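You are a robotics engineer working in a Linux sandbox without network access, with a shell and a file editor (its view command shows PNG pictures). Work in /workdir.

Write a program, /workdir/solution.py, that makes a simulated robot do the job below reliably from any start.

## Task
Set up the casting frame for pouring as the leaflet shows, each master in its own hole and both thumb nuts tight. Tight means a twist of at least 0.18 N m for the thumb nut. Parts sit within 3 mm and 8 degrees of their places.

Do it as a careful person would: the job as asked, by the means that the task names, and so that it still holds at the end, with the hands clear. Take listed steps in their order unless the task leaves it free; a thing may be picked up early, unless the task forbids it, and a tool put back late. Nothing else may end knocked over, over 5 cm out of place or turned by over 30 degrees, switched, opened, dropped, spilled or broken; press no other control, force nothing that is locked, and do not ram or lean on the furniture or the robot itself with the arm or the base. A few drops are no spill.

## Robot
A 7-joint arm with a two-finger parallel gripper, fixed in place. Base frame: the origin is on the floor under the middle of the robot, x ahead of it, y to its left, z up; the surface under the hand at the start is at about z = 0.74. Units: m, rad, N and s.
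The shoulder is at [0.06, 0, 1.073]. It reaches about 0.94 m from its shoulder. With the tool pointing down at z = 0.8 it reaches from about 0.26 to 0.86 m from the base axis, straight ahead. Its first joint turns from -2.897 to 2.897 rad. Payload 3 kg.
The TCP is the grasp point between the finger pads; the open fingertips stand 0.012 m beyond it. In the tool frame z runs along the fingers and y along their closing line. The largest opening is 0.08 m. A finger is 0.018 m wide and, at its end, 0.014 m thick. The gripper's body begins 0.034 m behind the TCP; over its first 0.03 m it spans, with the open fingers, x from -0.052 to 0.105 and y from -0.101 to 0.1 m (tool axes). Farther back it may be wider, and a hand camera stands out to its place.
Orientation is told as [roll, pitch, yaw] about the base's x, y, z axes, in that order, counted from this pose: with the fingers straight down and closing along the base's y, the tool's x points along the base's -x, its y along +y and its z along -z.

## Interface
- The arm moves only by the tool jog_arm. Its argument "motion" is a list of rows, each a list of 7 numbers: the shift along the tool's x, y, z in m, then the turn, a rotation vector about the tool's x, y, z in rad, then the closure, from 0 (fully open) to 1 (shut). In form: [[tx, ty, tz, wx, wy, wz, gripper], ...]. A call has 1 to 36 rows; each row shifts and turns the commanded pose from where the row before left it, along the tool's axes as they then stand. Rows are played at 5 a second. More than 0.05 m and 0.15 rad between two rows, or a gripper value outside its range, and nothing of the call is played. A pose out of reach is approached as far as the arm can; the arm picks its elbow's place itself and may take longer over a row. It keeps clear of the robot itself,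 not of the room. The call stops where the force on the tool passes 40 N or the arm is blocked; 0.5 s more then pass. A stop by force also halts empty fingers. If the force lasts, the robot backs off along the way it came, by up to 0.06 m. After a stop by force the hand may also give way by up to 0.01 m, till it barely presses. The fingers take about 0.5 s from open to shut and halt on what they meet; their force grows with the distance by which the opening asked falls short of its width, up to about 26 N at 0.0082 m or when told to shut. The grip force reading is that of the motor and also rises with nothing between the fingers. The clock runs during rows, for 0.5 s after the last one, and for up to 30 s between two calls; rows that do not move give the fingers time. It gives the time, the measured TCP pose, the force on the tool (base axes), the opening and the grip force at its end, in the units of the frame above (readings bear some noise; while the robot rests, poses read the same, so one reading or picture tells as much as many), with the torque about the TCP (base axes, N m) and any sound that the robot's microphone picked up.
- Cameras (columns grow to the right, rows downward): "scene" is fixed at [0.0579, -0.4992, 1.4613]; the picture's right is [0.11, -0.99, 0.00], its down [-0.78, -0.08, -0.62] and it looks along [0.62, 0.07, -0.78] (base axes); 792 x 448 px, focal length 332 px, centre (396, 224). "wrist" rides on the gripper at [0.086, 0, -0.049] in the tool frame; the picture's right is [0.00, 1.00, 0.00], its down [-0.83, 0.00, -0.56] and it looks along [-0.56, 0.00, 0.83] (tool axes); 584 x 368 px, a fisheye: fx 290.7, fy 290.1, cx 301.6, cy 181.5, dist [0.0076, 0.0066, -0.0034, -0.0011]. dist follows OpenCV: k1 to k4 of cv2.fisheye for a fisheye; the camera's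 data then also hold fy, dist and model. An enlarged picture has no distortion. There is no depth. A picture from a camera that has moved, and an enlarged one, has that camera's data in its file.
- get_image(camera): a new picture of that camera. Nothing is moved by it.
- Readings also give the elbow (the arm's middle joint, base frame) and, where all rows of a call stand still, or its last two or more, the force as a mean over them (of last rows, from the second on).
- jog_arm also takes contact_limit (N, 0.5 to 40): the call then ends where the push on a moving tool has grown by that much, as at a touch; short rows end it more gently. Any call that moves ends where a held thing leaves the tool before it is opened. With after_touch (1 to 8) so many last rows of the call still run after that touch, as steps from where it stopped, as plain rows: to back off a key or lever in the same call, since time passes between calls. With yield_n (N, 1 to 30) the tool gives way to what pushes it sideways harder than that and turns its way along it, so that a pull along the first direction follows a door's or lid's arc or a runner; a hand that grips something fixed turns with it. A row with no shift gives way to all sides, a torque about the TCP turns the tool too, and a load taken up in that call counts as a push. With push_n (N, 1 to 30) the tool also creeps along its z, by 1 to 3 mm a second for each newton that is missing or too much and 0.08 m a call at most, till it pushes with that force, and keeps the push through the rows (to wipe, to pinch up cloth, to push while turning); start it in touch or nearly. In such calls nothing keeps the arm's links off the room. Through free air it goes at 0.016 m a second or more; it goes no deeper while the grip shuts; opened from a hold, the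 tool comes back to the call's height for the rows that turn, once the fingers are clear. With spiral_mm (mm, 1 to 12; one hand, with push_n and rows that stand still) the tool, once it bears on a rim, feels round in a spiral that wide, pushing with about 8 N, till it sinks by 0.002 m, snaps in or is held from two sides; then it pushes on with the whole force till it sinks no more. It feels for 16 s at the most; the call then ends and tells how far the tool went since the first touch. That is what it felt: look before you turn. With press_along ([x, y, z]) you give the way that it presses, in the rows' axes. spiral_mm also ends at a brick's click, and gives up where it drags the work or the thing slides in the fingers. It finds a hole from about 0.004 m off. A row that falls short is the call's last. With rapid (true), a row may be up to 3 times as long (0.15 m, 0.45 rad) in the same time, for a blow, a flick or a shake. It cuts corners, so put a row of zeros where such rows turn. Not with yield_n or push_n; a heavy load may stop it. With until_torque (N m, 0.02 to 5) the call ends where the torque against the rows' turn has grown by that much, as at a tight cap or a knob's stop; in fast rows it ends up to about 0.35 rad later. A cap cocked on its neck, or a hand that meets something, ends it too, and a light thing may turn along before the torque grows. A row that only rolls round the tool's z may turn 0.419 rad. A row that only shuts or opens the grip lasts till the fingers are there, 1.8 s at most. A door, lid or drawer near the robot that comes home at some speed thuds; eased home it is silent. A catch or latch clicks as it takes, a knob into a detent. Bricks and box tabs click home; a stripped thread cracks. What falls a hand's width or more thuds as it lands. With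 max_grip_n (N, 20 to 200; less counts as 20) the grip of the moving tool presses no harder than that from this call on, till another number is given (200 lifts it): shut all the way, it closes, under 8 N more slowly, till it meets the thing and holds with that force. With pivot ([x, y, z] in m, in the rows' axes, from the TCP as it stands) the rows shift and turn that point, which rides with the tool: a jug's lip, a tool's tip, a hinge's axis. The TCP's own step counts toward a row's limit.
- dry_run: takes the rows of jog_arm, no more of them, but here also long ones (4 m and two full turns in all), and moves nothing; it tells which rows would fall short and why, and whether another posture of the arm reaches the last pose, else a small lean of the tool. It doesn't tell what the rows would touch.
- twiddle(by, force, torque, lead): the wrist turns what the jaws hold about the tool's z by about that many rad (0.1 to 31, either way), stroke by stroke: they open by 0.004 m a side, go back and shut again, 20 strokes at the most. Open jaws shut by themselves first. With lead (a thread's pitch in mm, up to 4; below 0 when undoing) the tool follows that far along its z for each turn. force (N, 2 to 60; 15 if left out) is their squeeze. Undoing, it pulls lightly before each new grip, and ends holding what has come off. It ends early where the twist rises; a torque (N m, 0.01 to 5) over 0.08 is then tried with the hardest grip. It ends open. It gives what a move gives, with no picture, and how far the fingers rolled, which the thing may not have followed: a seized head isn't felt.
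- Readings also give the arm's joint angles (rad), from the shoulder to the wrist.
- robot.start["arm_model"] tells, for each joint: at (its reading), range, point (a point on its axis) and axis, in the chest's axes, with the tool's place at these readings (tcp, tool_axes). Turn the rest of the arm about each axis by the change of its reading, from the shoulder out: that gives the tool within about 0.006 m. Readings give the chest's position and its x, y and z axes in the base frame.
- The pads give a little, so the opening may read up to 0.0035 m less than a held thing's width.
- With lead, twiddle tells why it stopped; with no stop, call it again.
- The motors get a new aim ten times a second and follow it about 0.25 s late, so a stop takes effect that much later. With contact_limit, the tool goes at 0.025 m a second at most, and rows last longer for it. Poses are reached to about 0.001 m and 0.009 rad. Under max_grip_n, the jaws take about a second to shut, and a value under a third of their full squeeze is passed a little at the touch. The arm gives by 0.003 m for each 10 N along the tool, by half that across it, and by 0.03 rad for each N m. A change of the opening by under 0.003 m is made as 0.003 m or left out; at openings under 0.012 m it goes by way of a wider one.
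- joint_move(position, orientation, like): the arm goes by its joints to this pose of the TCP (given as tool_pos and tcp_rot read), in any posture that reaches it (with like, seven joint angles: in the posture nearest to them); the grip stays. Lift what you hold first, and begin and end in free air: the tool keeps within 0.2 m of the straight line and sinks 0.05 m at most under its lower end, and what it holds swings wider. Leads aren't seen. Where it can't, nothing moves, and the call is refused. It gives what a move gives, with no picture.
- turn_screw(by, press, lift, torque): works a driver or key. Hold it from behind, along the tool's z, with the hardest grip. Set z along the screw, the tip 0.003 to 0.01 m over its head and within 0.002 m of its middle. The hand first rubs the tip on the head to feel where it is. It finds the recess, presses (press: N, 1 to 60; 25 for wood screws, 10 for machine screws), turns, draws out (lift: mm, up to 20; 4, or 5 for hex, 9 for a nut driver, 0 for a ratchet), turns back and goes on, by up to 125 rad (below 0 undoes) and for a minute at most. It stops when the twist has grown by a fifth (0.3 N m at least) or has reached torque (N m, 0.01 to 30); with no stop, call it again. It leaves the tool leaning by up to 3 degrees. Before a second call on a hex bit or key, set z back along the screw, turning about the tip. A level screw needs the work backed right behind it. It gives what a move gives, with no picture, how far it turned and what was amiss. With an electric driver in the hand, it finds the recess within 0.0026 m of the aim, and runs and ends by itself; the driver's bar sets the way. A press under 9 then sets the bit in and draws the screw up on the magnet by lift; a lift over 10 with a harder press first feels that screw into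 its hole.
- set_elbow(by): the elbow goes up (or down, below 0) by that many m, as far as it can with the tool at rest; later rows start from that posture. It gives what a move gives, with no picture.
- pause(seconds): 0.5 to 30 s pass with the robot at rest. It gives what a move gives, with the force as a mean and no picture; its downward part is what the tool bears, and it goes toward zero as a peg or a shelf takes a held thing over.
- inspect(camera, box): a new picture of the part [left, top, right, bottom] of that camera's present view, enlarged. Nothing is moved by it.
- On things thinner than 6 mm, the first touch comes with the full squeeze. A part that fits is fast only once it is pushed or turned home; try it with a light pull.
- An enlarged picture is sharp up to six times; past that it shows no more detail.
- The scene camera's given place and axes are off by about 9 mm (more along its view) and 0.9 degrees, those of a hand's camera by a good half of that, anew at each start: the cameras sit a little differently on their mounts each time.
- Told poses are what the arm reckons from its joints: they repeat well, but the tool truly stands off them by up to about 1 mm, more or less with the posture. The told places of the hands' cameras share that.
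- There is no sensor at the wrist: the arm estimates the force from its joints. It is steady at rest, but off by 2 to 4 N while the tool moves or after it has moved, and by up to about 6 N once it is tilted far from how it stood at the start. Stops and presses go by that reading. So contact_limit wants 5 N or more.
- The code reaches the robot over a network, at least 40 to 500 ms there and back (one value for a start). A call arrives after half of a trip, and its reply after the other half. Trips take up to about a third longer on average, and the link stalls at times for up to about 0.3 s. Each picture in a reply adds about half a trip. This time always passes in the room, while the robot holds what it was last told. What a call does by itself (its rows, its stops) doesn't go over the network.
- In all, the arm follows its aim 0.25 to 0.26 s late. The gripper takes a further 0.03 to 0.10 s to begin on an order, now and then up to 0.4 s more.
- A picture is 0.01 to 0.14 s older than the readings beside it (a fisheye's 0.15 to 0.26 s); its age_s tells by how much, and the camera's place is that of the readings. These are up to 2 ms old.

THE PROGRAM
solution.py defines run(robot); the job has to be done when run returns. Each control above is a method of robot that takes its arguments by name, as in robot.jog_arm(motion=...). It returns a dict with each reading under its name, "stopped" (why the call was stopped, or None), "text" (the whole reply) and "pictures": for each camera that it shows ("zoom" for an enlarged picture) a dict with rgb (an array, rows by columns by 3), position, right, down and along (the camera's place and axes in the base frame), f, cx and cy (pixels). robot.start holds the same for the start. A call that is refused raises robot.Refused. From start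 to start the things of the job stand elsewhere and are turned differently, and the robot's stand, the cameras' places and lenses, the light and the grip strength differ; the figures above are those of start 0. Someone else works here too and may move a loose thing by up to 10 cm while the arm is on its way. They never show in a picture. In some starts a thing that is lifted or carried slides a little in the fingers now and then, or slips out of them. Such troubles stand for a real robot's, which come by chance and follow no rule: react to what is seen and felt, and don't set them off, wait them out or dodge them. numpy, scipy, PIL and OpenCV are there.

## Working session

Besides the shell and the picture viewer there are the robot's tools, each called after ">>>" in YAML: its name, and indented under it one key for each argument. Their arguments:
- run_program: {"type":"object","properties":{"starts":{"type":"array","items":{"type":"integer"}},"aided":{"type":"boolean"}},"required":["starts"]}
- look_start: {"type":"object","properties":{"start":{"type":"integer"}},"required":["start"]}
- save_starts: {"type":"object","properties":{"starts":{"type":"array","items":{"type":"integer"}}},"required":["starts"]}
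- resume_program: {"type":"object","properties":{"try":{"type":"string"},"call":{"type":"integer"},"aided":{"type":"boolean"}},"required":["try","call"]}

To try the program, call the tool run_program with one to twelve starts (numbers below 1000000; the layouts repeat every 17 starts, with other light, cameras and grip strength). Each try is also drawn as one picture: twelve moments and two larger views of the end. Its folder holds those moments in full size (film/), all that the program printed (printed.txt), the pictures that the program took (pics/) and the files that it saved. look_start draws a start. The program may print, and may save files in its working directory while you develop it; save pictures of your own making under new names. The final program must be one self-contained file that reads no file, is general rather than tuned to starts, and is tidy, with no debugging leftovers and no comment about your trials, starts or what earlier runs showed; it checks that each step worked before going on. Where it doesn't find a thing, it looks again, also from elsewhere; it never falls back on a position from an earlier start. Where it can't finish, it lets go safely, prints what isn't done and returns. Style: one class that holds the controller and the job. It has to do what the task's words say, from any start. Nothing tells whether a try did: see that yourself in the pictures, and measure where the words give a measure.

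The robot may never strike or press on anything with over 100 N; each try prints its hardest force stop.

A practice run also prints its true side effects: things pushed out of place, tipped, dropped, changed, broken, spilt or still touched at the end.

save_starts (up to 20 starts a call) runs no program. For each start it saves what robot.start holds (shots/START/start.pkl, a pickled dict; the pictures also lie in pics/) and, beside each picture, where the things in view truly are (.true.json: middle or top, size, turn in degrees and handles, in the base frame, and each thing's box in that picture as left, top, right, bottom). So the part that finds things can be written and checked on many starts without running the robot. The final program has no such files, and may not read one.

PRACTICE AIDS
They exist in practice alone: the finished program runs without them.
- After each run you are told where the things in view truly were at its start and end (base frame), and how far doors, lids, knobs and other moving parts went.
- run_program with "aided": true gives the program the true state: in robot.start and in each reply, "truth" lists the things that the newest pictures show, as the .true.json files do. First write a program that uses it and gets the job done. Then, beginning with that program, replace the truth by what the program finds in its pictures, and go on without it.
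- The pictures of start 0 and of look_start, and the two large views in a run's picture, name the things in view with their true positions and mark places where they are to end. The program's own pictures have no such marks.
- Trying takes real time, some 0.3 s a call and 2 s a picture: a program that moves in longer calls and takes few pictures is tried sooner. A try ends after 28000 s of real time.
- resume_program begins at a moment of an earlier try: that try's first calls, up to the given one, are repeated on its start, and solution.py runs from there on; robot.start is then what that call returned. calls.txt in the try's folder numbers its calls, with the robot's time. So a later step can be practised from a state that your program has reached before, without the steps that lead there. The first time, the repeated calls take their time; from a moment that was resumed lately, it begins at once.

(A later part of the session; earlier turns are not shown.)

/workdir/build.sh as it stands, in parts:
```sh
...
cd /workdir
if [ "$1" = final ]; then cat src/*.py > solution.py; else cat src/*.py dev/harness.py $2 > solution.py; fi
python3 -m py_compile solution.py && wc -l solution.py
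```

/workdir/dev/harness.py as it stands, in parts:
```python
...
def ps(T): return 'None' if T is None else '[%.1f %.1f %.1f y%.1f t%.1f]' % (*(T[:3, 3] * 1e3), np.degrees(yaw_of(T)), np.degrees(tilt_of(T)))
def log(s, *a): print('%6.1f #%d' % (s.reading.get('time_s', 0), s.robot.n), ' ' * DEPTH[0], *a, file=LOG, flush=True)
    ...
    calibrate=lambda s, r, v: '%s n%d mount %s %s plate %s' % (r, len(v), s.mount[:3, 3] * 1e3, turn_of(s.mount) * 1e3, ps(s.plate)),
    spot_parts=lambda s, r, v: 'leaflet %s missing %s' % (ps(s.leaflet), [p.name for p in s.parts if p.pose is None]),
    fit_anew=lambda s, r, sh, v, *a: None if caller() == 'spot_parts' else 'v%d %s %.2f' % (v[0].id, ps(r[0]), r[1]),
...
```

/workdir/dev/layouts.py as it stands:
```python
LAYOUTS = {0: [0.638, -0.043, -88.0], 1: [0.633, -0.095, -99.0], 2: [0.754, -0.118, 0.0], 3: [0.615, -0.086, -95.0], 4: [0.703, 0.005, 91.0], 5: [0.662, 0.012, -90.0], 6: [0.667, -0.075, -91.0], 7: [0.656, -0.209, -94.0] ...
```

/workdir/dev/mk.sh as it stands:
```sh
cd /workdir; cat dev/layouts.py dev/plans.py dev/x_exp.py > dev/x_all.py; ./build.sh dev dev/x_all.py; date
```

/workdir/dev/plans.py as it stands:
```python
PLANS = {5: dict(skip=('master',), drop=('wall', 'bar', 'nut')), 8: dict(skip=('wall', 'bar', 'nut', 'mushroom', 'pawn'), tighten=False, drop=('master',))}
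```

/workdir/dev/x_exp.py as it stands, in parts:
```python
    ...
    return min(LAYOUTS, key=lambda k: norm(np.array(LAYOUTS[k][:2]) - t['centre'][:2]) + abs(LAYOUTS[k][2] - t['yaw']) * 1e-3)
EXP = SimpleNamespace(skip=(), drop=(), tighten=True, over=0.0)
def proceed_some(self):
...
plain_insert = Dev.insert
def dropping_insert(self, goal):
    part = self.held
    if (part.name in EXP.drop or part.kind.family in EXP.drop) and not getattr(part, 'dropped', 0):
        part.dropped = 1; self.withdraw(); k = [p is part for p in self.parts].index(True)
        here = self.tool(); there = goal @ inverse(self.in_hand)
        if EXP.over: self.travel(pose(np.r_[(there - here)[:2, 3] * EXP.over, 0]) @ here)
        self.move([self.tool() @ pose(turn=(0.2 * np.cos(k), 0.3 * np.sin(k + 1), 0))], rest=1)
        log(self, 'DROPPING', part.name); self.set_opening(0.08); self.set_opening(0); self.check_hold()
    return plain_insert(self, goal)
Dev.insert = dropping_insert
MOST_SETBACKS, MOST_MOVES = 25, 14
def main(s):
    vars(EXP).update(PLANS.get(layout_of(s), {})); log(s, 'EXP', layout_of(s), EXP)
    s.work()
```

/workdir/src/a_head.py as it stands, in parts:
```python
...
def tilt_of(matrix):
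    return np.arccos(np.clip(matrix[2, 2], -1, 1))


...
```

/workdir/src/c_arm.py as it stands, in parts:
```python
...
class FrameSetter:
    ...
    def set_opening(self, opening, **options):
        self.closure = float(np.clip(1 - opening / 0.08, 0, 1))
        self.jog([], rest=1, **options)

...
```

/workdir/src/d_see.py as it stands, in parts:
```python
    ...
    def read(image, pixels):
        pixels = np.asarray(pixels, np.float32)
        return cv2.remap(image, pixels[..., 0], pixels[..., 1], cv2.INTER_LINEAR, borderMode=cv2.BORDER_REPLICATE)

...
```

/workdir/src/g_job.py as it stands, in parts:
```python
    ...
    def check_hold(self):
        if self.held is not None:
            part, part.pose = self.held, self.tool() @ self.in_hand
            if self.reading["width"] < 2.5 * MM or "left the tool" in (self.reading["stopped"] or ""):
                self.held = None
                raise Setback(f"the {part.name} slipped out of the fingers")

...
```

View /workdir/m.png

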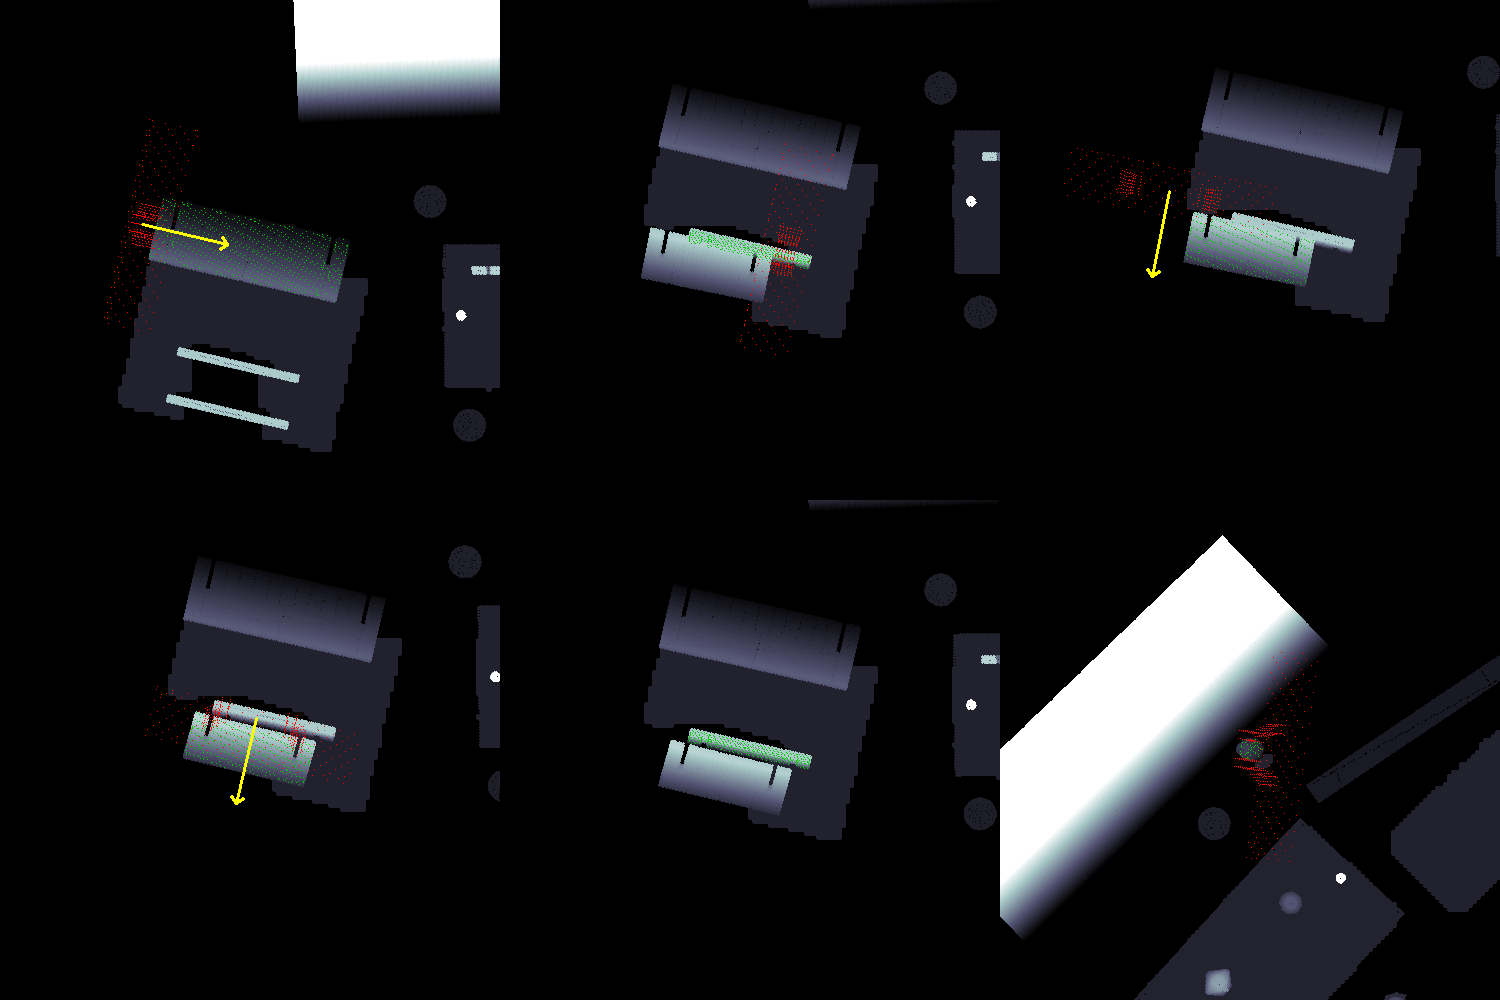

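```bash
cd /workdir && python3 - <<'E'
t=open('dev/x_exp.py').read()
a=t.index('def dropping_insert'); b=t.index('Dev.insert = dropping_insert')
t=t[:a]+'''def dropping_insert(self, goal):
    part = self.held; k = [p is part for p in self.parts].index(True)
    if EXP.drop.get(k) is not None:
        row = EXP.drop.pop(k); inner = self.robot.r.jog_arm; log(self, 'DROPPING', part.name, 'in row', row)
        class Loose:
            Refused = self.robot.Refused
            def jog_arm(_, motion, **kw):
                at = min(row, len(motion) - 3); motion = [list(r) for r in motion[:at + 2]]
                for r in motion[at:]: r[6] = 0.0
                return inner(motion=motion, **kw)
        real, self.robot.r = self.robot.r, Loose()
        check, self.check_hold = self.check_hold, lambda: (_ for _ in ()).throw(KeyError())
        try: plain_insert(self, goal)
        except KeyError: pass
        self.robot.r = real; del self.check_hold
        self.set_opening(0); self.check_hold()
    return plain_insert(self, goal)
'''+t[b:]
t=t.replace("drop=(), tighten","drop={}, tighten")
open('dev/x_exp.py','w').write(t)
open('dev/plans.py','w').write("PLANS = {5: dict(skip=('master',), drop={8: 6, 10: 4, 12: 5, 13: 5}, tighten=False), 9: dict(skip=('master',), drop={8: 3, 11: 7, 12: 8, 14: 7}, tighten=False)}\n")
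h=open('dev/harness.py').read()
h=h.replace("spot_parts=lambda s, r, v: 'leaflet %s missing %s' % (ps(s.leaflet), [p.name for p in s.parts if p.pose is None])","spot_parts=lambda s, r, v: 'v%d missing %s tilted %s' % (v[0].id, [p.name for p in s.parts if p.pose is None], [p.name + ps(p.pose) for p in s.parts if p.pose is not None and tilt_of(p.pose) > .12])")
open('dev/harness.py','w').write(h)
E
sh dev/mk.sh
```

```text
1914 solution.py
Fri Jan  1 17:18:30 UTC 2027
```

>>> run_program:
  starts: [5,9]
  aided: true

```text
start 5: the program ran to its end; ended at 2627 s after 1099 calls; force stops 0; side effects: none; picture: runs/021_start5/film.png
truly, at the start (base frame, m): casting plate middle [0.662, 0.012, 0.794], turned -90.0 degrees; locating cone middle [0.808, -0.177, 0.754], turned -7.0 degrees; owl master middle [0.711, -0.381, 0.77], turned -104.0 degrees; cat master middle [0.82, 0.038, 0.768], turned 178.0 degrees; rabbit master middle [0.754, -0.172, 0.767], turned 79.0 degrees; penguin master middle [0.521, -0.36, 0.767], turned -77.0 degrees; mushroom master middle [0.522, 0.008, 0.765], turned -35.0 degrees; pawn master middle [0.516, -0.064, 0.769], turned -99.0 degrees; locating cone middle [0.698, -0.251, 0.754], turned -103.0 degrees; long wall middle [0.659, 0.33, 0.782], turned -103.0 degrees; short wall middle [0.566, 0.351, 0.782], turned -103.0 degrees; long wall middle [0.706, 0.319, 0.782], turned -103.0 degrees; short wall middle [0.612, 0.34, 0.782], turned -103.0 degrees; clamp bar middle [0.434, -0.218, 0.746], turned 52.0 degrees; thumb nut middle [0.776, 0.149, 0.747], turned 65.0 degrees; thumb nut middle [0.552, 0.109, 0.747], turned -62.0 degrees
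truly, at the end (base frame, m): casting plate middle [0.662, 0.011, 0.794], turned -90.0 degrees; locating cone middle [0.808, -0.177, 0.754], turned -7.0 degrees; owl master middle [0.711, -0.381, 0.77], turned -104.0 degrees; cat master middle [0.82, 0.038, 0.768], turned 178.0 degrees; rabbit master middle [0.754, -0.172, 0.767], turned 79.0 degrees; penguin master middle [0.521, -0.36, 0.767], turned -77.0 degrees; mushroom master middle [0.522, 0.008, 0.765], turned -35.0 degrees; pawn master middle [0.516, -0.064, 0.769], turned -99.0 degrees; locating cone middle [0.698, -0.251, 0.754], turned -103.0 degrees; long wall middle [0.444, 0.477, 0.776], turned -105.0 degrees; short wall middle [0.662, -0.068, 0.785], turned -180.0 degrees; long wall middle [0.749, 0.239, 0.743], turned -107.0 degrees; short wall middle [0.66, 0.09, 0.785], turned -180.0 degrees; clamp bar middle [0.662, 0.012, 0.827], turned 90.0 degrees; thumb nut middle [0.662, -0.095, 0.847], turned 90.0 degrees; thumb nut middle [0.661, 0.117, 0.847], turned -70.0 degrees
Trying again: the long wall slipped out of the fingers.
Trying again: there is no way to grasp the long wall.
Trying again: there is no way to grasp the long wall.
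Trying again: the long wall does not go home.
Trying again: the long wall is not where it was.
Trying again: the long wall is not where it was.
Trying again: the long wall is not where it was.
Trying again: the long wall is not where it was.
Trying again: the long wall is not where it was.
Trying again: the long wall is not where it was.
Trying again: the long wall is not where it was.
Trying again: the long wall is not where it was.
Trying again: the long wall is not where it was.
Trying again: the long wall is not where it was.
Trying again: the long wall is not where it was.
Trying again: the short wall slipped out of the fingers.
Trying again: the short wall slipped out of the fingers.
Trying again: the clamp bar slipped out of the fingers.
Trying again: the thumb nut has been moved.
Trying again: the thumb nut slipped out of the fingers.
The casting frame is set up.

start 9: the program ran to its end; ended at 764 s after 460 calls; force stops 0; side effects: none; picture: runs/021_start9/film.png
truly, at the start (base frame, m): casting plate middle [0.7, -0.129, 0.794], turned -86.0 degrees; locating cone middle [0.371, -0.399, 0.754], turned 177.0 degrees; owl master middle [0.874, -0.356, 0.77], turned -133.0 degrees; cat master middle [0.415, -0.207, 0.768], turned -53.0 degrees; rabbit master middle [0.558, -0.065, 0.767], turned 92.0 degrees; penguin master middle [0.761, -0.45, 0.767], turned -136.0 degrees; mushroom master middle [0.584, -0.165, 0.765], turned -4.0 degrees; pawn master middle [0.525, -0.009, 0.769], turned 142.0 degrees; locating cone middle [0.391, -0.296, 0.754], turned -155.0 degrees; long wall middle [0.739, 0.192, 0.782], turned -81.0 degrees; short wall middle [0.644, 0.177, 0.782], turned -81.0 degrees; long wall middle [0.786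, 0.199, 0.782], turned -81.0 degrees; short wall middle [0.691, 0.184, 0.782], turned -81.0 degrees; clamp bar middle [0.715, -0.425, 0.746], turned -90.0 degrees; thumb nut middle [0.533, -0.246, 0.747], turned -13.0 degrees; thumb nut middle [0.472, -0.073, 0.747], turned -71.0 degrees
truly, at the end (base frame, m): casting plate middle [0.7, -0.129, 0.794], turned -86.0 degrees; locating cone middle [0.371, -0.399, 0.754], turned 177.0 degrees; owl master middle [0.874, -0.356, 0.77], turned -133.0 degrees; cat master middle [0.415, -0.207, 0.768], turned -53.0 degrees; rabbit master middle [0.558, -0.065, 0.767], turned 92.0 degrees; penguin master middle [0.432, -0.548, 0.767], turned -135.0 degrees; mushroom master middle [0.584, -0.165, 0.765], turned -4.0 degrees; pawn master middle [0.525, -0.009, 0.769], turned 142.0 degrees; locating cone middle [0.391, -0.296, 0.754], turned -155.0 degrees; long wall middle [0.744, -0.125, 0.785], turned -86.0 degrees; short wall middle [0.706, -0.208, 0.785], turned -175.0 degrees; long wall middle [0.655, -0.133, 0.785], turned -86.0 degrees; short wall middle [0.693, -0.05, 0.785], turned -175.0 degrees; clamp bar middle [0.7, -0.122, 0.853], turned 95.0 degrees; thumb nut middle [0.533, -0.246, 0.747], turned -13.0 degrees; thumb nut middle [0.472, -0.073, 0.747], turned -71.0 degrees
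Trying again: the long wall slipped out of the fingers.
Trying again: the short wall slipped out of the fingers.
Trying again: the clamp bar slipped out of the fingers.
Trying again: the clamp bar does not go home.
Stopped, since there is no room to set the clamp bar down. Not done: placing the cone, placing the mushroom, placing the penguin, placing the pawn, placing the cone, placing the rabbit, placing the owl, placing the cat, placing the clamp bar, placing the thumb nut, placing the thumb nut, tightening the nuts.
```

```bash
cd /workdir && cut -c1-230 runs/021_start5/log.txt | grep -v " lower False\| fit v\|fit_plate\|empty_hand" | head -150
```

```text
   0.0 #0  EXP 5 namespace(skip=('master',), drop={8: 6, 10: 4, 12: 5, 13: 5}, tighten=False, over=0.0)
  46.1 #22  calibrate True n8 mount [2.2 1.9 3.3] [2.6 5.4 3.5] plate [661.8 12.2 740.2 y-89.6 t0.0]
  76.7 #42  spot_parts v11 missing [] tilted ['rabbit[760.7 -174.6 741.6 y-91.5 t26.2]']
  76.7 #42  ===== long wall move 0 8 real 83
 121.2 #48  fit_anew v21 [705.5 319.4 746.7 y77.0 t0.1] 0.87
 121.2 #48  plan_placing at [ 0.  0. 68.] pitch 0 w 6.0 goal [706.1 11.7 749.0 y90.3 t0.0]
 139.6 #58  pick width 5.8 force [0.1, 0.2, -1.7] [ 0.1  0.  68.6] [ 0.  0. -0.]
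 139.6 #58  DROPPING long wall in row 6
 145.6 #60  SETBACK in advance the long wall slipped out of the fingers
 184.8 #82  spot_parts v25 missing [] tilted ['long wall[724.4 246.8 750.0 y72.8 t84.4]']
 184.8 #82  ===== long wall move 1 8 real 155
 219.3 #88  fit_anew v35 [725.9 247.0 747.8 y73.3 t83.9] 0.89
 219.3 #88  plan_parking long wall None
 240.7 #97  rake [810.0 222.0 755.2 y-16.7 t0.0] pull [-18.2   5.5   0. ] force [0.1, 2.2, -2.1]
 275.8 #119  spot_parts v38 missing [] tilted ['long wall[713.6 249.4 743.2 y73.4 t90.0]']
 275.8 #119  ===== long wall move 2 8 real 226
 314.2 #125  fit_anew v48 [714.2 250.0 743.3 y73.3 t89.8] 0.86
 314.2 #125  plan_parking long wall None
 328.3 #131  fit_anew v51 [775.1 149.3 740.4 y6.8 t0.0] 0.83
 328.3 #131  plan_parking thumb nut at [ 0.3 -0.2 17. ] pitch 0 w 29.9 goal [412.0 338.0 740.2 y90.0 t0.0]
 349.6 #141  pick width 29.4 force [0.1, 0.9, -2.2] [ 0.3 -0.  16.9] [-0.1 -0.1 30. ]
 355.7 #143  measure_held [ 0.1  0.4 16.7] [-0.2 -0.7 30. ] TRUE d[ 0.7 -0.6  0.6] tilt 0 vs 1
 363.7 #147       ! jog_arm stopped in row 7: the force on the tool changed by as much a force: [0.1, 1.6, -0.1] wrist_torque: [-0.19, -0.03, 0.09] width: 0.0294
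 369.4 #150  set_down 
 369.4 #150  ===== long wall move 3 8 real 276
 383.4 #156  fit_anew v56 [714.3 250.1 743.3 y73.3 t89.9] 0.89
 383.4 #156  plan_parking long wall None
 383.4 #156  SETBACK in advance there is no way to grasp the long wall
 420.2 #178  spot_parts v59 missing [] tilted ['long wall[713.6 249.4 743.2 y73.3 t90.0]', 'thumb nut[412.2 332.7 746.2 y-164.4 t22.4]']
 420.2 #178  ===== long wall move 4 8 real 321
 451.8 #184  fit_anew v69 [714.3 250.1 743.3 y73.3 t89.9] 0.88
 451.8 #184  plan_parking long wall None
 451.8 #184  SETBACK in advance there is no way to grasp the long wall
 488.1 #206  spot_parts v72 missing [] tilted ['long wall[713.5 249.6 743.2 y73.3 t90.0]', 'thumb nut[412.7 333.4 745.9 y-164.0 t20.3]']
 488.1 #206  ===== long wall move 0 9 real 378
 516.3 #207  travel miss [ 2.9  0.6 -0.8] [0.206, 0.562, 0.325, 1.646, -0.297, 1.035, -0.85]
 524.6 #212  fit_anew v82 [658.9 330.1 746.7 y77.0 t0.2] 0.87
 524.6 #212  plan_placing at [ 0.  0. 68.] pitch 0 w 6.0 goal [615.1 11.4 749.0 y90.4 t0.0]
 545.9 #222  pick width 5.8 force [1.2, 0.8, -0.8] [ 0.4 -0.  68. ] [-0.   0.5 -0. ]
 550.6 #224  measure_held [-0.2  0.2 68.2] [-0.  -0.1 -0. ] TRUE d[ 1.  -0.7  3.4] tilt 0 vs 0
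 559.2 #230  measure_held [-0.2  0.1 68.2] [-0.  -0.1  0. ] TRUE d[ 1.2 -0.3  2.9] tilt 0 vs 0
 566.8 #234       ! jog_arm stopped in row 11: the force on the tool changed by as much  force: [-0.8, 1.6, 0.9] wrist_torque: [-0.15, -0.06, 0.06] width: 0.0054
 568.1 #235  rise 13.7
 571.3 #238  measure_held [-0.1  0.2 68.2] [0. 0. 0.] TRUE d[ 0.1 -0.6  3.3] tilt 0 vs 0
 578.5 #242       ! jog_arm stopped in row 10: the force on the tool changed by as much  force: [1.3, 0.8, -1.0] wrist_torque: [-0.27, 0.13, 0.04] width: 0.0054
 579.9 #243  rise 13.7
 582.9 #246  measure_held [-0.1  0.2 68.2] [0. 0. 0.] TRUE d[ 0.4 -0.3  3.1] tilt 0 vs 0
 590.4 #250       ! jog_arm stopped in row 12: the force on the tool changed by as much  force: [0.2, 0.9, 0.4] wrist_torque: [-0.15, -0.15, 0.08] width: 0.0054
 591.8 #251  rise 13.7
 594.6 #254  measure_held [-0.2  0.2 68.2] [ 0. -0.  0.] TRUE d[ 1.  -0.2  3.5] tilt 0 vs 0
 602.0 #258       ! jog_arm stopped in row 11: the force on the tool changed by as much  force: [-0.6, 0.8, 1.6] wrist_torque: [0.16, 0.02, 0.11] width: 0.0054
 603.3 #259  rise 13.8
 606.4 #262  measure_held [-0.1  0.2 68.2] [ 0. -0.  0.] TRUE d[ 0.4 -0.3  3.1] tilt 0 vs 0
 613.9 #266       ! jog_arm stopped in row 11: the force on the tool changed by as much  force: [0.7, -0.9, -1.0] wrist_torque: [-0.03, -0.11, -0.09] width: 0.0054
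 615.2 #267  rise 13.7
 618.2 #270  measure_held [-0.   0.2 68.2] [-0.   0.1  0. ] TRUE d[ 0.9 -0.1  3.3] tilt 0 vs 0
 625.6 #274       ! jog_arm stopped in row 10: the force on the tool changed by as much  force: [-0.8, 1.2, 2.6] wrist_torque: [-0.23, -0.06, 0.02] width: 0.0054
 627.0 #275  rise 13.6
 629.9 #278  measure_held [-0.   0.2 68.2] [ 0.   0.1 -0. ] TRUE d[0.4 0.1 2.9] tilt 1 vs 0
 637.6 #282       ! jog_arm stopped in row 11: the force on the tool changed by as much  force: [-0.3, 0.8, -1.1] wrist_torque: [-0.24, -0.01, 0.09] width: 0.0054
 638.9 #283  rise 13.6
 642.1 #286  measure_held [-0.1  0.2 68.2] [ 0.   0.1 -0. ] TRUE d[ 0.6 -0.1  3.5] tilt 0 vs 0
 649.8 #290       ! jog_arm stopped in row 11: the force on the tool changed by as much  force: [-1.9, 0.9, -0.8] wrist_torque: [-0.55, -0.15, 0.06] width: 0.0054
 651.1 #291  rise 13.8
 654.3 #294  measure_held [-0.1  0.2 68.2] [0. 0. 0.] TRUE d[ 0.1 -0.4  3.5] tilt 0 vs 0
 661.6 #298       ! jog_arm stopped in row 11: the force on the tool changed by as much  force: [1.2, 1.4, 1.0] wrist_torque: [-0.02, -0.14, 0.1] width: 0.0054
 663.0 #299  rise 13.6
 666.2 #302  measure_held [-0.2  0.2 68.2] [ 0. -0. -0.] TRUE d[ 0.5 -0.6  3.3] tilt 1 vs 0
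 672.5 #306       ! jog_arm stopped in row 6: the force on the tool changed by as much a force: [-2.5, 0.5, 0.6] wrist_torque: [0.01, -0.12, 0.08] width: 0.0054
 673.6 #307  rise 6.6
 673.6 #307  SETBACK in insert the long wall does not go home
 676.3 #308  plan_parking long wall at [-0.1 -0.2 68.2] pitch 0 w 7.4 goal [444.0 478.0 740.2 y75.0 t0.0]
 681.4 #310  measure_held [-0.2  0.2 68.2] [ 0.  -0.1 -0.1] TRUE d[ 0.9 -0.3  3. ] tilt 1 vs 0
 688.9 #314       ! jog_arm stopped in row 5: the force on the tool changed by as much a force: [-0.8, 1.5, 0.9] wrist_torque: [-0.24, -0.1, -0.07] width: 0.0054
 693.6 #317  set_down 
 728.5 #338  spot_parts v109 missing [] tilted ['long wall[713.5 249.3 743.2 y73.3 t90.0]', 'long wall[700.1 235.5 775.0 y72.8 t89.6]', 'thumb nut[412.1 332.6 746.2 y-164.9 t22.5]']
 728.5 #338  ===== long wall move 1 9 real 576
 766.5 #344  fit_anew v119 [707.7 231.0 755.3 y74.0 t95.8] 0.36
 766.5 #344  SETBACK in advance the long wall is not where it was
 801.5 #366  spot_parts v122 missing [] tilted ['long wall[713.7 249.4 743.2 y73.3 t90.0]', 'long wall[700.5 235.5 774.7 y72.7 t89.6]', 'thumb nut[412.6 332.9 745.8 y-152.1 t18.8]']
 801.5 #366  ===== long wall move 2 9 real 640
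 840.6 #372  fit_anew v132 [769.8 208.6 769.9 y72.1 t90.7] 0.33
 840.6 #372  SETBACK in advance the long wall is not where it was
 875.9 #394  spot_parts v135 missing [] tilted ['long wall[713.8 249.5 743.2 y73.3 t90.0]', 'long wall[701.0 235.7 774.2 y72.4 t89.1]', 'thumb nut[412.0 333.3 745.3 y-146.1 t17.0]']
 875.9 #394  ===== long wall move 3 9 real 706
 919.1 #400  fit_anew v145 [702.9 229.6 771.7 y72.4 t89.2] 0.32
 919.1 #400  SETBACK in advance the long wall is not where it was
 954.4 #422  spot_parts v148 missing [] tilted ['long wall[713.7 249.2 743.2 y73.4 t90.0]', 'long wall[700.7 235.6 773.8 y72.4 t88.3]', 'thumb nut[412.1 333.0 745.1 y-160.1 t20.6]']
 954.4 #422  ===== long wall move 4 9 real 766
 991.5 #428  fit_anew v158 [769.3 208.6 769.9 y72.0 t90.5] 0.33
 991.5 #428  SETBACK in advance the long wall is not where it was
1026.8 #450  spot_parts v161 missing [] tilted ['long wall[713.4 249.4 743.2 y73.2 t90.0]', 'long wall[700.0 235.4 774.9 y72.6 t89.0]', 'thumb nut[412.2 332.3 747.0 y-163.5 t22.8]']
1026.8 #450  ===== long wall move 5 9 real 829
1069.5 #456  fit_anew v171 [702.8 229.7 771.6 y72.4 t89.5] 0.32
1069.5 #456  SETBACK in advance the long wall is not where it was
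1104.6 #478  spot_parts v174 missing [] tilted ['long wall[713.6 249.4 743.2 y73.3 t90.0]', 'long wall[699.7 235.2 775.4 y72.6 t88.6]', 'thumb nut[408.1 336.5 743.8 y102.7 t27.4]']
1104.6 #478  ===== long wall move 6 9 real 888
1142.7 #484  fit_anew v184 [769.5 208.6 770.0 y72.0 t90.7] 0.32
1142.7 #484  SETBACK in advance the long wall is not where it was
1151.3 #487  travel miss [ 2.7 -0.8  1.4] [-0.672, 0.105, -0.024, 2.169, -0.002, 1.082, 0.002]
1177.4 #506  spot_parts v187 missing [] tilted ['long wall[713.5 249.5 743.2 y73.3 t90.0]', 'long wall[699.7 235.1 775.6 y72.7 t88.5]', 'thumb nut[408.2 335.6 744.0 y101.1 t28.3]']
1177.4 #506  ===== long wall move 7 9 real 948
1217.9 #512  fit_anew v197 [769.3 208.4 770.5 y72.0 t90.9] 0.32
1217.9 #512  SETBACK in advance the long wall is not where it was
1253.4 #534  spot_parts v200 missing [] tilted ['cone[699.5 -251.4 741.8 y-28.5 t8.2]', 'long wall[713.5 249.3 743.2 y73.3 t90.0]', 'long wall[700.1 235.3 774.8 y72.6 t89.0]', 'thumb nut[412.5 332.6 746.1 y-159.3 t23.8]']
1253.4 #534  ===== long wall move 8 9 real 1007
1290.4 #540  fit_anew v210 [769.4 208.8 770.1 y72.0 t90.7] 0.32
1290.4 #540  SETBACK in advance the long wall is not where it was
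1325.2 #562  spot_parts v213 missing [] tilted ['long wall[713.6 249.2 743.2 y73.4 t90.0]', 'long wall[700.3 235.1 774.8 y72.4 t88.4]', 'thumb nut[412.3 333.1 744.9 y-170.2 t22.7]']
1325.2 #562  ===== long wall move 9 9 real 1070
1367.5 #568  fit_anew v223 [769.6 208.7 769.3 y72.1 t90.7] 0.33
1367.5 #568  SETBACK in advance the long wall is not where it was
1402.8 #590  spot_parts v226 missing [] tilted ['long wall[713.6 249.1 743.2 y73.3 t90.0]', 'long wall[699.6 234.9 774.8 y72.5 t87.9]', 'thumb nut[408.5 336.0 743.8 y103.9 t24.6]']
1402.8 #590  ===== long wall move 10 9 real 1130
1441.3 #596  fit_anew v236 [701.3 228.9 777.4 y72.3 t88.6] 0.32
1441.3 #596  SETBACK in advance the long wall is not where it was
1476.2 #618  spot_parts v239 missing [] tilted ['long wall[713.5 249.4 743.2 y73.2 t90.0]', 'thumb nut[408.2 335.5 744.3 y109.2 t25.8]']
1476.2 #618  ===== long wall move 11 9 real 1192
1519.1 #624  fit_anew v249 [714.7 237.2 743.4 y73.1 t1.9] 0.31
1519.1 #624  SETBACK in advance the long wall is not where it was
1554.2 #646  spot_parts v252 missing ['long wall'] tilted ['long wall[713.5 249.4 743.2 y73.3 t90.0]', 'thumb nut[408.9 335.8 743.2 y113.8 t20.8]']
1614.8 #666  spot_parts v252 missing [] tilted ['cone[702.1 -253.8 744.2 y-108.5 t23.5]', 'long wall[713.2 249.2 743.2 y73.4 t90.0]', 'thumb nut[408.7 335.8 743.7 y105.3 t23.0]']
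1614.8 #666  ===== review
1657.1 #672  review ['cone', 'mushroom', 'penguin', 'pawn', 'cone', 'rabbit', 'owl', 'cat']
1657.1 #672  ===== short wall move 0 10 real 1344
1669.5 #678  fit_anew v275 [565.1 351.4 746.1 y77.1 t0.2] 0.88
1669.5 #678  plan_placing at [36.  0. 68.] pitch 0 w 6.0 goal [662.4 -67.5 749.0 y0.4 t0.0]
1687.5 #688  pick width 5.4 force [1.0, 1.7, -2.1] [35.9  0.  68.8] [ 0.  -0.1  0. ]
1687.5 #688  DROPPING short wall in row 4
1692.7 #690  SETBACK in advance the short wall slipped out of the fingers
1702.4 #693  travel miss [-0.3 -0.4  3.7] [-1.021, 0.099, 0.328, 2.178, -0.038, 1.086, 0.028]
1732.0 #712  spot_parts v279 missing [] tilted ['cone[699.7 -251.6 741.8 y9.8 t9.2]', 'long wall[713.4 249.4 743.2 y73.3 t90.0]', 'short wall[592.5 305.1 760.7 y-102.5 t9.3]', 'thumb nut[408.9 334.5 744.8 y122.6 t25.5]']
1732.0 #712  ===== short wall move 1 10 real 1425
1775.8 #718  fit_anew v289 [592.4 305.7 760.1 y-102.5 t9.5] 0.94
1775.8 #718  plan_placing at [45.  0. 68.] pitch 0 w 6.0 goal [660.9 -67.6 749.0 y-179.7 t0.0]
1796.8 #728  pick width 4.8 force [-0.7, 0.9, -1.1] [-45.1  -0.   68.6] [  -0.3   -0.  -180. ]
1801.3 #730  measure_held [-44.8   0.   68.8] [  -0.6   -0.1 -179.9] TRUE d[ 3.6 -0.6 11.1] tilt 1 vs 0
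1807.8 #735  measure_held [-44.9   0.1  68.8] [  -0.6   -0.  -179.9] TRUE d[ 3.8 -0.5 11.8] tilt 1 vs 0
1825.2 #740       ! jog_arm stopped in row 20: the force on the tool changed by as much  force: [0.1, 2.3, 2.8] wrist_torque: [-0.39, 0.24, 0.18] width: 0.0048
1827.3 #741  rise 69.1
1830.3 #744  measure_held [-44.8   0.2  68.8] [  -0.6   -0.  -179.9] TRUE d[ 4.3 -0.5 12. ] tilt 1 vs 0
1847.7 #749       ! jog_arm stopped in row 20: the force on the tool changed by as much  force: [-0.3, 0.5, 1.0] wrist_torque: [-0.11, -0.08, 0.16] width: 0.0048
1849.9 #750  rise 69.3
1853.0 #753  measure_held [-44.9   0.2  68.8] [  -0.6    0.  -179.9] TRUE d[ 3.6  0.2 11.7] tilt 0 vs 0
1870.6 #758       ! jog_arm stopped in row 21: the force on the tool changed by as much  force: [-1.5, 1.2, -0.6] wrist_torque: [-0.18, -0.25, 0.04] width: 0.0048
1872.7 #759  rise 69.4
1875.7 #762  measure_held [-44.8   0.3  68.8] [  -0.6    0.1 -179.9] TRUE d[ 4.3 -0.  11.4] tilt 1 vs 0
1887.0 #766       ! jog_arm stopped in row 32: the held thing left the tool; the command force: [1.1, 2.0, 0.5] wrist_torque: [-0.2, 0.08, 0.22] width: 0.0
1887.0 #766  SETBACK in insert the short wall slipped out of the fingers
1920.9 #788  spot_parts v303 missing [] tilted ['long wall[713.4 249.3 743.2 y73.3 t90.0]', 'thumb nut[411.5 332.1 746.9 y-176.9 t20.7]']
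```

```bash
cd /workdir && cut -c1-230 runs/021_start9/log.txt | grep -v " lower False\| fit v\|fit_plate\|empty_hand" | head -150
```

```text
   0.0 #0  EXP 9 namespace(skip=('master',), drop={8: 3, 11: 7, 12: 8, 14: 7}, tighten=False, over=0.0)
  38.2 #22  calibrate True n8 mount [-6.7  0.8  1.5] [ 1.2 -1.4 12.6] plate [699.8 -127.6 738.6 y-85.5 t0.0]
  61.2 #42  spot_parts v11 missing [] tilted ['cone[393.1 -296.3 742.2 y-78.8 t14.5]']
  61.2 #42  ===== long wall move 0 8 real 73
  99.9 #48  fit_anew v21 [738.7 193.2 744.9 y98.8 t0.2] 0.89
  99.9 #48  plan_placing at [ 0.  0. 68.] pitch 0 w 6.0 goal [743.7 -124.1 747.4 y94.6 t0.0]
 114.8 #58  pick width 5.8 force [0.5, 0.2, -0.1] [ 0.  -0.  68.1] [-0.  0. -0.]
 114.8 #58  DROPPING long wall in row 3
 119.6 #60  SETBACK in advance the long wall slipped out of the fingers
 128.6 #63  travel miss [ 2.6 -1.6  2.2] [-0.485, 0.117, -0.44, 2.171, 0.052, 1.08, -0.04]
 151.2 #82  spot_parts v25 missing [] tilted ['cone[393.2 -295.9 741.0 y-78.2 t15.2]', 'long wall[718.8 216.1 831.8 y81.6 t134.6]', 'clamp bar[714.1 -424.6 737.7 y90.2 t7.9]']
 151.2 #82  ===== long wall move 1 8 real 141
 181.3 #88  fit_anew v35 [739.6 190.7 751.9 y-81.4 t8.2] 0.89
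 181.3 #88  plan_placing at [-9.  0. 68.] pitch 0 w 6.0 goal [743.8 -124.0 747.4 y-85.4 t0.0]
 201.4 #98  pick width 5.8 force [0.8, 0.1, -1.8] [ 9.3 -0.  68.2] [  -0.8    0.  -180. ]
 205.2 #100  measure_held [ 9.3  0.  68.2] [  -0.9    0.  -180. ] TRUE d[ 1.4  0.5 -1.4] tilt 0 vs 0
 211.8 #106  measure_held [ 9.3  0.1 68.1] [  -0.9   -0.  -180. ] TRUE d[ 2.1  0.1 -1.4] tilt 0 vs 0
 218.2 #110       ! jog_arm stopped in row 15: the force on the tool changed by as much  force: [0.4, -0.5, -0.1] wrist_torque: [0.19, 0.04, 0.09] width: 0.0058
 218.2 #110  insert [-0.3 0.7 0.2 y0.0 t0.3]
 222.1 #113  ===== long wall move 2 8 real 185
 231.4 #119  fit_anew v43 [744.9 -123.9 747.7 y-85.5 t0.2] 0.91
 231.4 #119  is_home True [-0.1 -0.1 0.3 y0.0 t0.2]
 231.4 #119  ===== long wall move 0 9 real 191
 242.2 #125  fit_anew v46 [785.8 201.6 744.4 y98.7 t0.5] 0.83
 242.2 #125  plan_placing at [ 0.  0. 68.] pitch 0 w 6.0 goal [654.3 -131.1 747.4 y94.5 t0.0]
 257.2 #135  pick width 5.8 force [0.0, -0.3, -1.3] [ 0.4  0.  68.3] [0.  0.2 0. ]
 262.0 #137  measure_held [ 0.6  0.  68.3] [-0.   0.2 -0. ] TRUE d[ 1.2 -0.  -0.8] tilt 0 vs 0
 268.4 #143  measure_held [ 0.7  0.  68.3] [-0.   0.3 -0. ] TRUE d[ 1.6  0.3 -0.7] tilt 0 vs 0
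 274.7 #147       ! jog_arm stopped in row 15: the force on the tool changed by as much  force: [0.8, 0.6, -1.2] wrist_torque: [-0.13, -0.03, 0.03] width: 0.0058
 274.7 #147  insert [-0.9 -0.7 0.7 y-0.3 t0.3]
 278.6 #150  ===== long wall move 1 9 real 228
 288.1 #156  fit_anew v54 [655.3 -131.8 747.8 y94.5 t0.3] 0.88
 288.1 #156  is_home True [-1.1 -0.7 0.4 y0.1 t0.3]
 288.1 #156  ===== review
 296.6 #162  is_home True [0.1 -0.2 0.3 y0.1 t0.2]
 296.6 #162  is_home True [-0.8 -0.3 0.5 y-0.1 t0.1]
 296.6 #162  review ['cone', 'mushroom', 'penguin', 'pawn', 'cone', 'rabbit', 'owl', 'cat']
 296.6 #162  ===== short wall move 0 10 real 242
 306.6 #168  fit_anew v60 [643.9 178.5 744.4 y98.9 t0.1] 0.96
 306.6 #168  plan_placing at [18.  0. 72.] pitch 0 w 6.0 goal [705.9 -206.7 747.4 y4.4 t0.0]
 323.7 #178  pick width 5.5 force [-0.2, -0.5, -1.4] [18.1 -0.  71.2] [-0. -0.  0.]
 328.1 #180  measure_held [17.1 -0.4 71.7] [ 0.  -1.   0.5] TRUE d[-1.1 -1.4  1.9] tilt 5 vs 1
 332.4 #185  measure_held [17.  -0.4 71.7] [ 0.  -1.   0.5] TRUE d[-0.7 -0.8  1.9] tilt 4 vs 0
 349.9 #190       ! jog_arm stopped in row 32: the force on the tool changed by as much  force: [0.7, 1.3, -0.6] wrist_torque: [-0.09, -0.31, 0.14] width: 0.0053
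 349.9 #190  insert [0.9 -0.3 1.9 y0.2 t0.4]
 353.6 #193  ===== short wall move 1 10 real 286
 362.7 #199  fit_anew v68 [705.8 -206.2 747.2 y4.2 t0.1] 0.84
 362.7 #199  is_home True [0.7 0.5 -0.3 y-0.1 t0.1]
 362.7 #199  ===== short wall move 0 11 real 292
 372.9 #205  fit_anew v71 [691.0 186.1 744.5 y98.9 t0.1] 0.95
 372.9 #205  plan_placing at [18.  0. 72.] pitch 0 w 6.0 goal [693.2 -48.2 747.4 y4.3 t0.0]
 386.9 #215  pick width 5.5 force [-0.6, 1.0, -1.8] [17.2  0.  72.6] [ 0.  -0.2 -0. ]
 386.9 #215  DROPPING short wall in row 7
 392.6 #217  SETBACK in advance the short wall slipped out of the fingers
 401.1 #220  travel miss [ 2.3 -0.8  2.8] [-0.784, 0.105, -0.133, 2.173, 0.009, 1.08, -0.007]
 423.6 #239  spot_parts v75 missing [] tilted ['clamp bar[714.2 -424.4 737.7 y-89.8 t8.1]']
 423.6 #239  ===== short wall move 1 11 real 349
 450.7 #245  fit_anew v85 [700.6 114.7 758.2 y-109.1 t0.1] 0.94
 450.7 #245  plan_placing at [-18.   0.  72.] pitch 0 w 6.0 goal [693.3 -47.7 747.4 y-175.6 t0.0]
 465.6 #255  pick width 5.5 force [-0.2, -0.1, -2.3] [18.3  0.  71.5] [  0.2  -0.  180. ]
 469.6 #257  measure_held [18.2  0.  71.5] [  0.3   0.1 179.9] TRUE d[ 0.8 -1.8 -1.2] tilt 0 vs 0
 474.0 #262  measure_held [18.3  0.  71.5] [  0.5   0.1 179.9] TRUE d[-0.  -1.7 -1.3] tilt 0 vs 0
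 491.3 #267       ! jog_arm stopped in row 31: the force on the tool changed by as much  force: [0.4, 0.6, -0.2] wrist_torque: [-0.15, 0.08, 0.0] width: 0.0055
 491.3 #267  insert [0.5 1.3 0.1 y0.3 t0.5]
 495.0 #270  ===== short wall move 2 11 real 394
 504.3 #276  fit_anew v93 [693.5 -50.4 747.1 y-175.4 t1.6] 0.90
 504.3 #276  is_home True [-0.1 2.9 -0.3 y0.2 t1.6]
 504.3 #276  ===== review
 513.1 #282  is_home True [-0.4 -0.3 -0.2 y0.3 t0.9]
 513.1 #282  is_home True [0.1 0.2 -0.1 y0.3 t0.1]
 513.1 #282  review ['cone', 'mushroom', 'penguin', 'pawn', 'cone', 'rabbit', 'owl', 'cat']
 513.1 #282  ===== clamp bar move 0 12 real 406
 525.2 #288  fit_anew v99 [715.3 -423.4 738.5 y-90.0 t0.0] 0.85
 525.2 #288  plan_placing at [-30.    0.   13.5] pitch 0 w 20.0 goal [700.0 -127.3 819.4 y94.4 t0.0]
 538.0 #298  pick width 19.7 force [0.9, 1.1, -3.0] [-29.5   0.   14. ] [0.  0.6 0. ]
 538.0 #298  DROPPING clamp bar in row 8
 543.6 #300  SETBACK in advance the clamp bar slipped out of the fingers
 569.4 #322  spot_parts v103 missing [] tilted ['clamp bar[714.1 -367.2 736.7 y98.0 t12.3]']
 569.4 #322  ===== clamp bar move 1 12 real 458
 596.0 #328  fit_anew v113 [713.7 -367.0 737.8 y98.0 t5.0] 0.73
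 596.0 #328  plan_parking clamp bar None
 605.6 #334  fit_anew v116 [761.0 -447.8 738.8 y-136.0 t0.0] 0.95
 605.6 #334  plan_parking penguin at [-0.2 -0.3 30. ] pitch 12 w 30.4 goal [432.0 -546.0 738.6 y-135.0 t0.0]
 624.3 #344  pick width 29.3 force [0.8, 0.8, -2.6] [ 5.3 -0.2 28.8] [ -9.5   9.4 -89.4]
 628.9 #346  measure_held [ 5.7  0.4 28.8] [ -9.7   9.5 -89.8]
 636.2 #351       ! jog_arm stopped in row 7: the force on the tool changed by as much a force: [0.9, -1.6, -1.4] wrist_torque: [0.14, -0.17, 0.0] width: 0.0293
 641.0 #354  set_down 
 641.0 #354  ===== clamp bar move 2 12 real 498
 653.0 #360  fit_anew v121 [713.0 -367.1 738.6 y98.0 t0.0] 0.84
 653.0 #360  plan_placing at [ 0.   0.  13.5] pitch 0 w 20.0 goal [699.3 -127.4 819.4 y-85.4 t0.0]
 666.7 #370  pick width 19.7 force [-1.1, -0.1, -3.8] [ 0.2 -0.  13.1] [ -0.2   0.  180. ]
 673.9 #372  measure_held [ 0.2  0.1 13.1] [ -0.    0.  179.9] TRUE d[-4.4  0.6 -1.7] tilt 180 vs 0
 679.4 #378  measure_held [ 0.2  0.1 13.1] [ -0.1   0.  179.9] TRUE d[-3.9  0.5 -1.4] tilt 180 vs 0
 684.0 #382       ! jog_arm stopped in row 7: the force on the tool changed by as much a force: [-1.1, 1.2, -1.2] wrist_torque: [-0.38, -0.12, 0.11] width: 0.0197
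 684.8 #383  rise 9.3
 687.2 #386  measure_held [ 0.3  0.1 13.1] [  0.2   0.  179.9] TRUE d[-3.3  0.2 -1.7] tilt 180 vs 0
 691.8 #390       ! jog_arm stopped in row 7: the force on the tool changed by as much a force: [-0.3, -0.6, -1.3] wrist_torque: [-0.03, -0.11, 0.15] width: 0.0197
 692.6 #391  rise 9.3
 695.0 #394  measure_held [ 0.2  0.1 13.1] [ -0.1   0.  180. ] TRUE d[-3.6  0.9 -1. ] tilt 180 vs 0
 699.9 #398       ! jog_arm stopped in row 7: the force on the tool changed by as much a force: [0.3, 0.8, -1.4] wrist_torque: [-0.04, -0.02, 0.11] width: 0.0197
 700.6 #399  rise 9.1
 703.0 #402  measure_held [ 0.2  0.1 13. ] [ -0.2   0.  180. ] TRUE d[-4.2  0.7 -1.8] tilt 180 vs 0
 707.6 #406       ! jog_arm stopped in row 7: the force on the tool changed by as much a force: [-0.1, -0.4, -2.4] wrist_torque: [-0.05, 0.02, 0.12] width: 0.0197
 708.4 #407  rise 9.2
 710.7 #410  measure_held [ 0.2  0.1 13.1] [  0.   0. 180.] TRUE d[-3.5  0.4 -0.8] tilt 180 vs 0
 715.3 #414       ! jog_arm stopped in row 6: the force on the tool changed by as much a force: [-0.6, -0.8, -1.4] wrist_torque: [0.17, -0.09, 0.14] width: 0.0197
 716.2 #415  rise 9.4
 718.6 #418  measure_held [ 0.3  0.1 13.1] [  0.1   0.  179.9] TRUE d[-3.7  0.1 -1.4] tilt 180 vs 0
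 723.1 #422       ! jog_arm stopped in row 6: the force on the tool changed by as much a force: [-1.3, 0.7, 0.3] wrist_torque: [-0.19, -0.21, 0.17] width: 0.0197
 723.8 #423  rise 9.2
 726.2 #426  measure_held [ 0.3  0.1 13. ] [  0.1   0.  179.9] TRUE d[-4.4  1.  -1.3] tilt 180 vs 0
 730.7 #430       ! jog_arm stopped in row 6: the force on the tool changed by as much a force: [-1.5, 0.0, -0.9] wrist_torque: [-0.03, -0.13, 0.11] width: 0.0197
 731.5 #431  rise 9.2
 733.8 #434  measure_held [ 0.3  0.1 13. ] [  0.1   0.  179.9] TRUE d[-3.7  0.9 -1.3] tilt 180 vs 0
 738.6 #438       ! jog_arm stopped in row 8: the force on the tool changed by as much a force: [0.4, 1.0, -1.9] wrist_torque: [-0.3, 0.01, 0.04] width: 0.0197
 739.3 #439  rise 9.5
 741.9 #442  measure_held [ 0.2  0.1 13. ] [  0.    0.  179.9] TRUE d[-3.6  0.7 -1.7] tilt 180 vs 0
 746.5 #446       ! jog_arm stopped in row 7: the force on the tool changed by as much a force: [-0.5, 0.3, -0.9] wrist_torque: [-0.11, -0.2, 0.09] width: 0.0197
 747.2 #447  rise 9.4
 749.6 #450  measure_held [ 0.2  0.1 13. ] [  0.   0. 180.] TRUE d[-3.8  0.4 -1.4] tilt 179 vs 0
 754.2 #454       ! jog_arm stopped in row 6: the force on the tool changed by as much a force: [-1.0, -0.3, 0.3] wrist_torque: [0.19, -0.16, 0.07] width: 0.0197
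 754.9 #455  rise 9.3
 754.9 #455  SETBACK in insert the clamp bar does not go home
 756.1 #456  plan_parking clamp bar None
 756.1 #456  ===== stand_clear
 757.2 #457  plan_parking clamp bar None
 760.4 #458       ! jog_arm stopped in row 12: the force on the tool changed by as much  force: [-0.1, 0.8, -0.6] wrist_torque: [-0.05, -0.16, 0.14] width: 0.0197
 764.2 #460  stand_clear long wall [0.1 -0.2 0.3 y0.1 t0.2] long wall [-0.8 -0.3 0.5 y-0.1 t0.1] short wall [-0.4 -0.3 -0.2 y0.3 t0.9] short wall [0.1 0.2 -0.1 y0.3 t0.1]
 764.2 #460  END real 609
```

```bash
cd /workdir && grep -n "fit v" runs/021_start5/log.txt | sed -n '1,400p' | awk '$2=="#222"||$2=="#224"||$2=="#230"||$2=="#730"||$2=="#735"||$3=="#224"||$3=="#230"||$3=="#730"||$3=="#735"' ; grep "#372\|#378\|#180 \|#363\|#360" runs/021_start9/log.txt | cut -c1-150; ls runs/021_start5 | grep measure | tr '\n' ' '; ls runs/021_start9 | grep measure | tr '\n' ' '; ls runs/019_start5 | grep measure | tr '\n' ' '
```

```text
59: 550.6 #224  fit v86 0.83 moved [0.6 0.2 -0.1 y-0.0 t0.5]
60: 550.6 #224  fit v86 0.83 moved [-5.4 0.2 -7.9 y0.1 t4.2]
61: 550.6 #224  fit v86 0.83 moved [-5.7 0.2 -2.2 y0.1 t4.5]
65: 559.2 #230  fit v88 0.85 moved [0.6 0.1 -0.1 y0.0 t0.5]
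66: 559.2 #230  fit v88 0.88 moved [-1.3 0.1 -4.5 y0.0 t1.1]
67: 559.2 #230  fit v88 0.86 moved [-4.5 0.1 -1.1 y-0.0 t3.6]
242:1801.3 #730  fit v293 0.83 moved [0.3 -0.0 -0.1 y0.1 t0.2]
243:1801.3 #730  fit v293 0.92 moved [11.1 0.0 -9.5 y0.1 t9.0]
244:1801.3 #730  fit v293 0.87 moved [16.4 0.1 -10.7 y0.0 t13.2]
248:1807.8 #735  fit v295 0.83 moved [0.3 -0.1 -0.1 y0.1 t0.2]
249:1807.8 #735  fit v295 0.87 moved [15.2 -0.1 -9.7 y0.0 t12.1]
250:1807.8 #735  fit v295 0.90 moved [14.1 -0.0 -4.8 y0.0 t10.5]
 328.1 #180  fit v64 0.89 moved [1.1 -0.4 -0.5 y0.5 t1.0]
 328.1 #180  measure_held [17.1 -0.4 71.7] [ 0.  -1.   0.5] TRUE d[-1.1 -1.4  1.9] tilt 5 vs 1
 653.0 #360  fit_anew v121 [713.0 -367.1 738.6 y98.0 t0.0] 0.84
 653.0 #360  plan_placing at [ 0.   0.  13.5] pitch 0 w 20.0 goal [699.3 -127.4 819.4 y-85.4 t0.0]
 656.6 #363  fit v124 0.94 moved [0.0 0.1 -0.0 y0.0 t0.0]
 673.9 #372  fit v125 0.99 moved [0.0 -0.1 0.0 y-0.1 t0.1]
 673.9 #372  measure_held [ 0.2  0.1 13.1] [ -0.    0.  179.9] TRUE d[-4.4  0.6 -1.7] tilt 180 vs 0
 679.4 #378  fit v127 0.87 moved [0.0 -0.1 0.1 y-0.1 t0.1]
 679.4 #378  measure_held [ 0.2  0.1 13.1] [ -0.1   0.  179.9] TRUE d[-3.9  0.5 -1.4] tilt 180 vs 0
v_055_measureheld.pkl v_086_measureheld.pkl v_088_measureheld.pkl v_090_measureheld.pkl v_092_measureheld.pkl v_094_measureheld.pkl v_096_measureheld.pkl v_098_measureheld.pkl v_100_measureheld.pkl v_102_measureheld.pkl v_104_measureheld.pkl v_106_measureheld.pkl v_108_measureheld.pkl v_293_measureheld.pkl v_295_measureheld.pkl v_297_measureheld.pkl v_299_measureheld.pkl v_301_measureheld.pkl v_317_measureheld.pkl v_319_measureheld.pkl v_328_measureheld.pkl v_330_measureheld.pkl v_356_measureheld.pkl v_358_measureheld.pkl v_398_measureheld.pkl v_400_measureheld.pkl v_409_measureheld.pkl v_411_measureheld.pkl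 v_039_measureheld.pkl v_041_measureheld.pkl v_050_measureheld.pkl v_052_measureheld.pkl v_064_measureheld.pkl v_066_measureheld.pkl v_089_measureheld.pkl v_091_measureheld.pkl v_120_measureheld.pkl v_125_measureheld.pkl v_127_measureheld.pkl v_129_measureheld.pkl v_131_measureheld.pkl v_133_measureheld.pkl v_135_measureheld.pkl v_137_measureheld.pkl v_139_measureheld.pkl v_141_measureheld.pkl v_143_measureheld.pkl v_145_measureheld.pkl v_039_measureheld.pkl v_041_measureheld.pkl 
```

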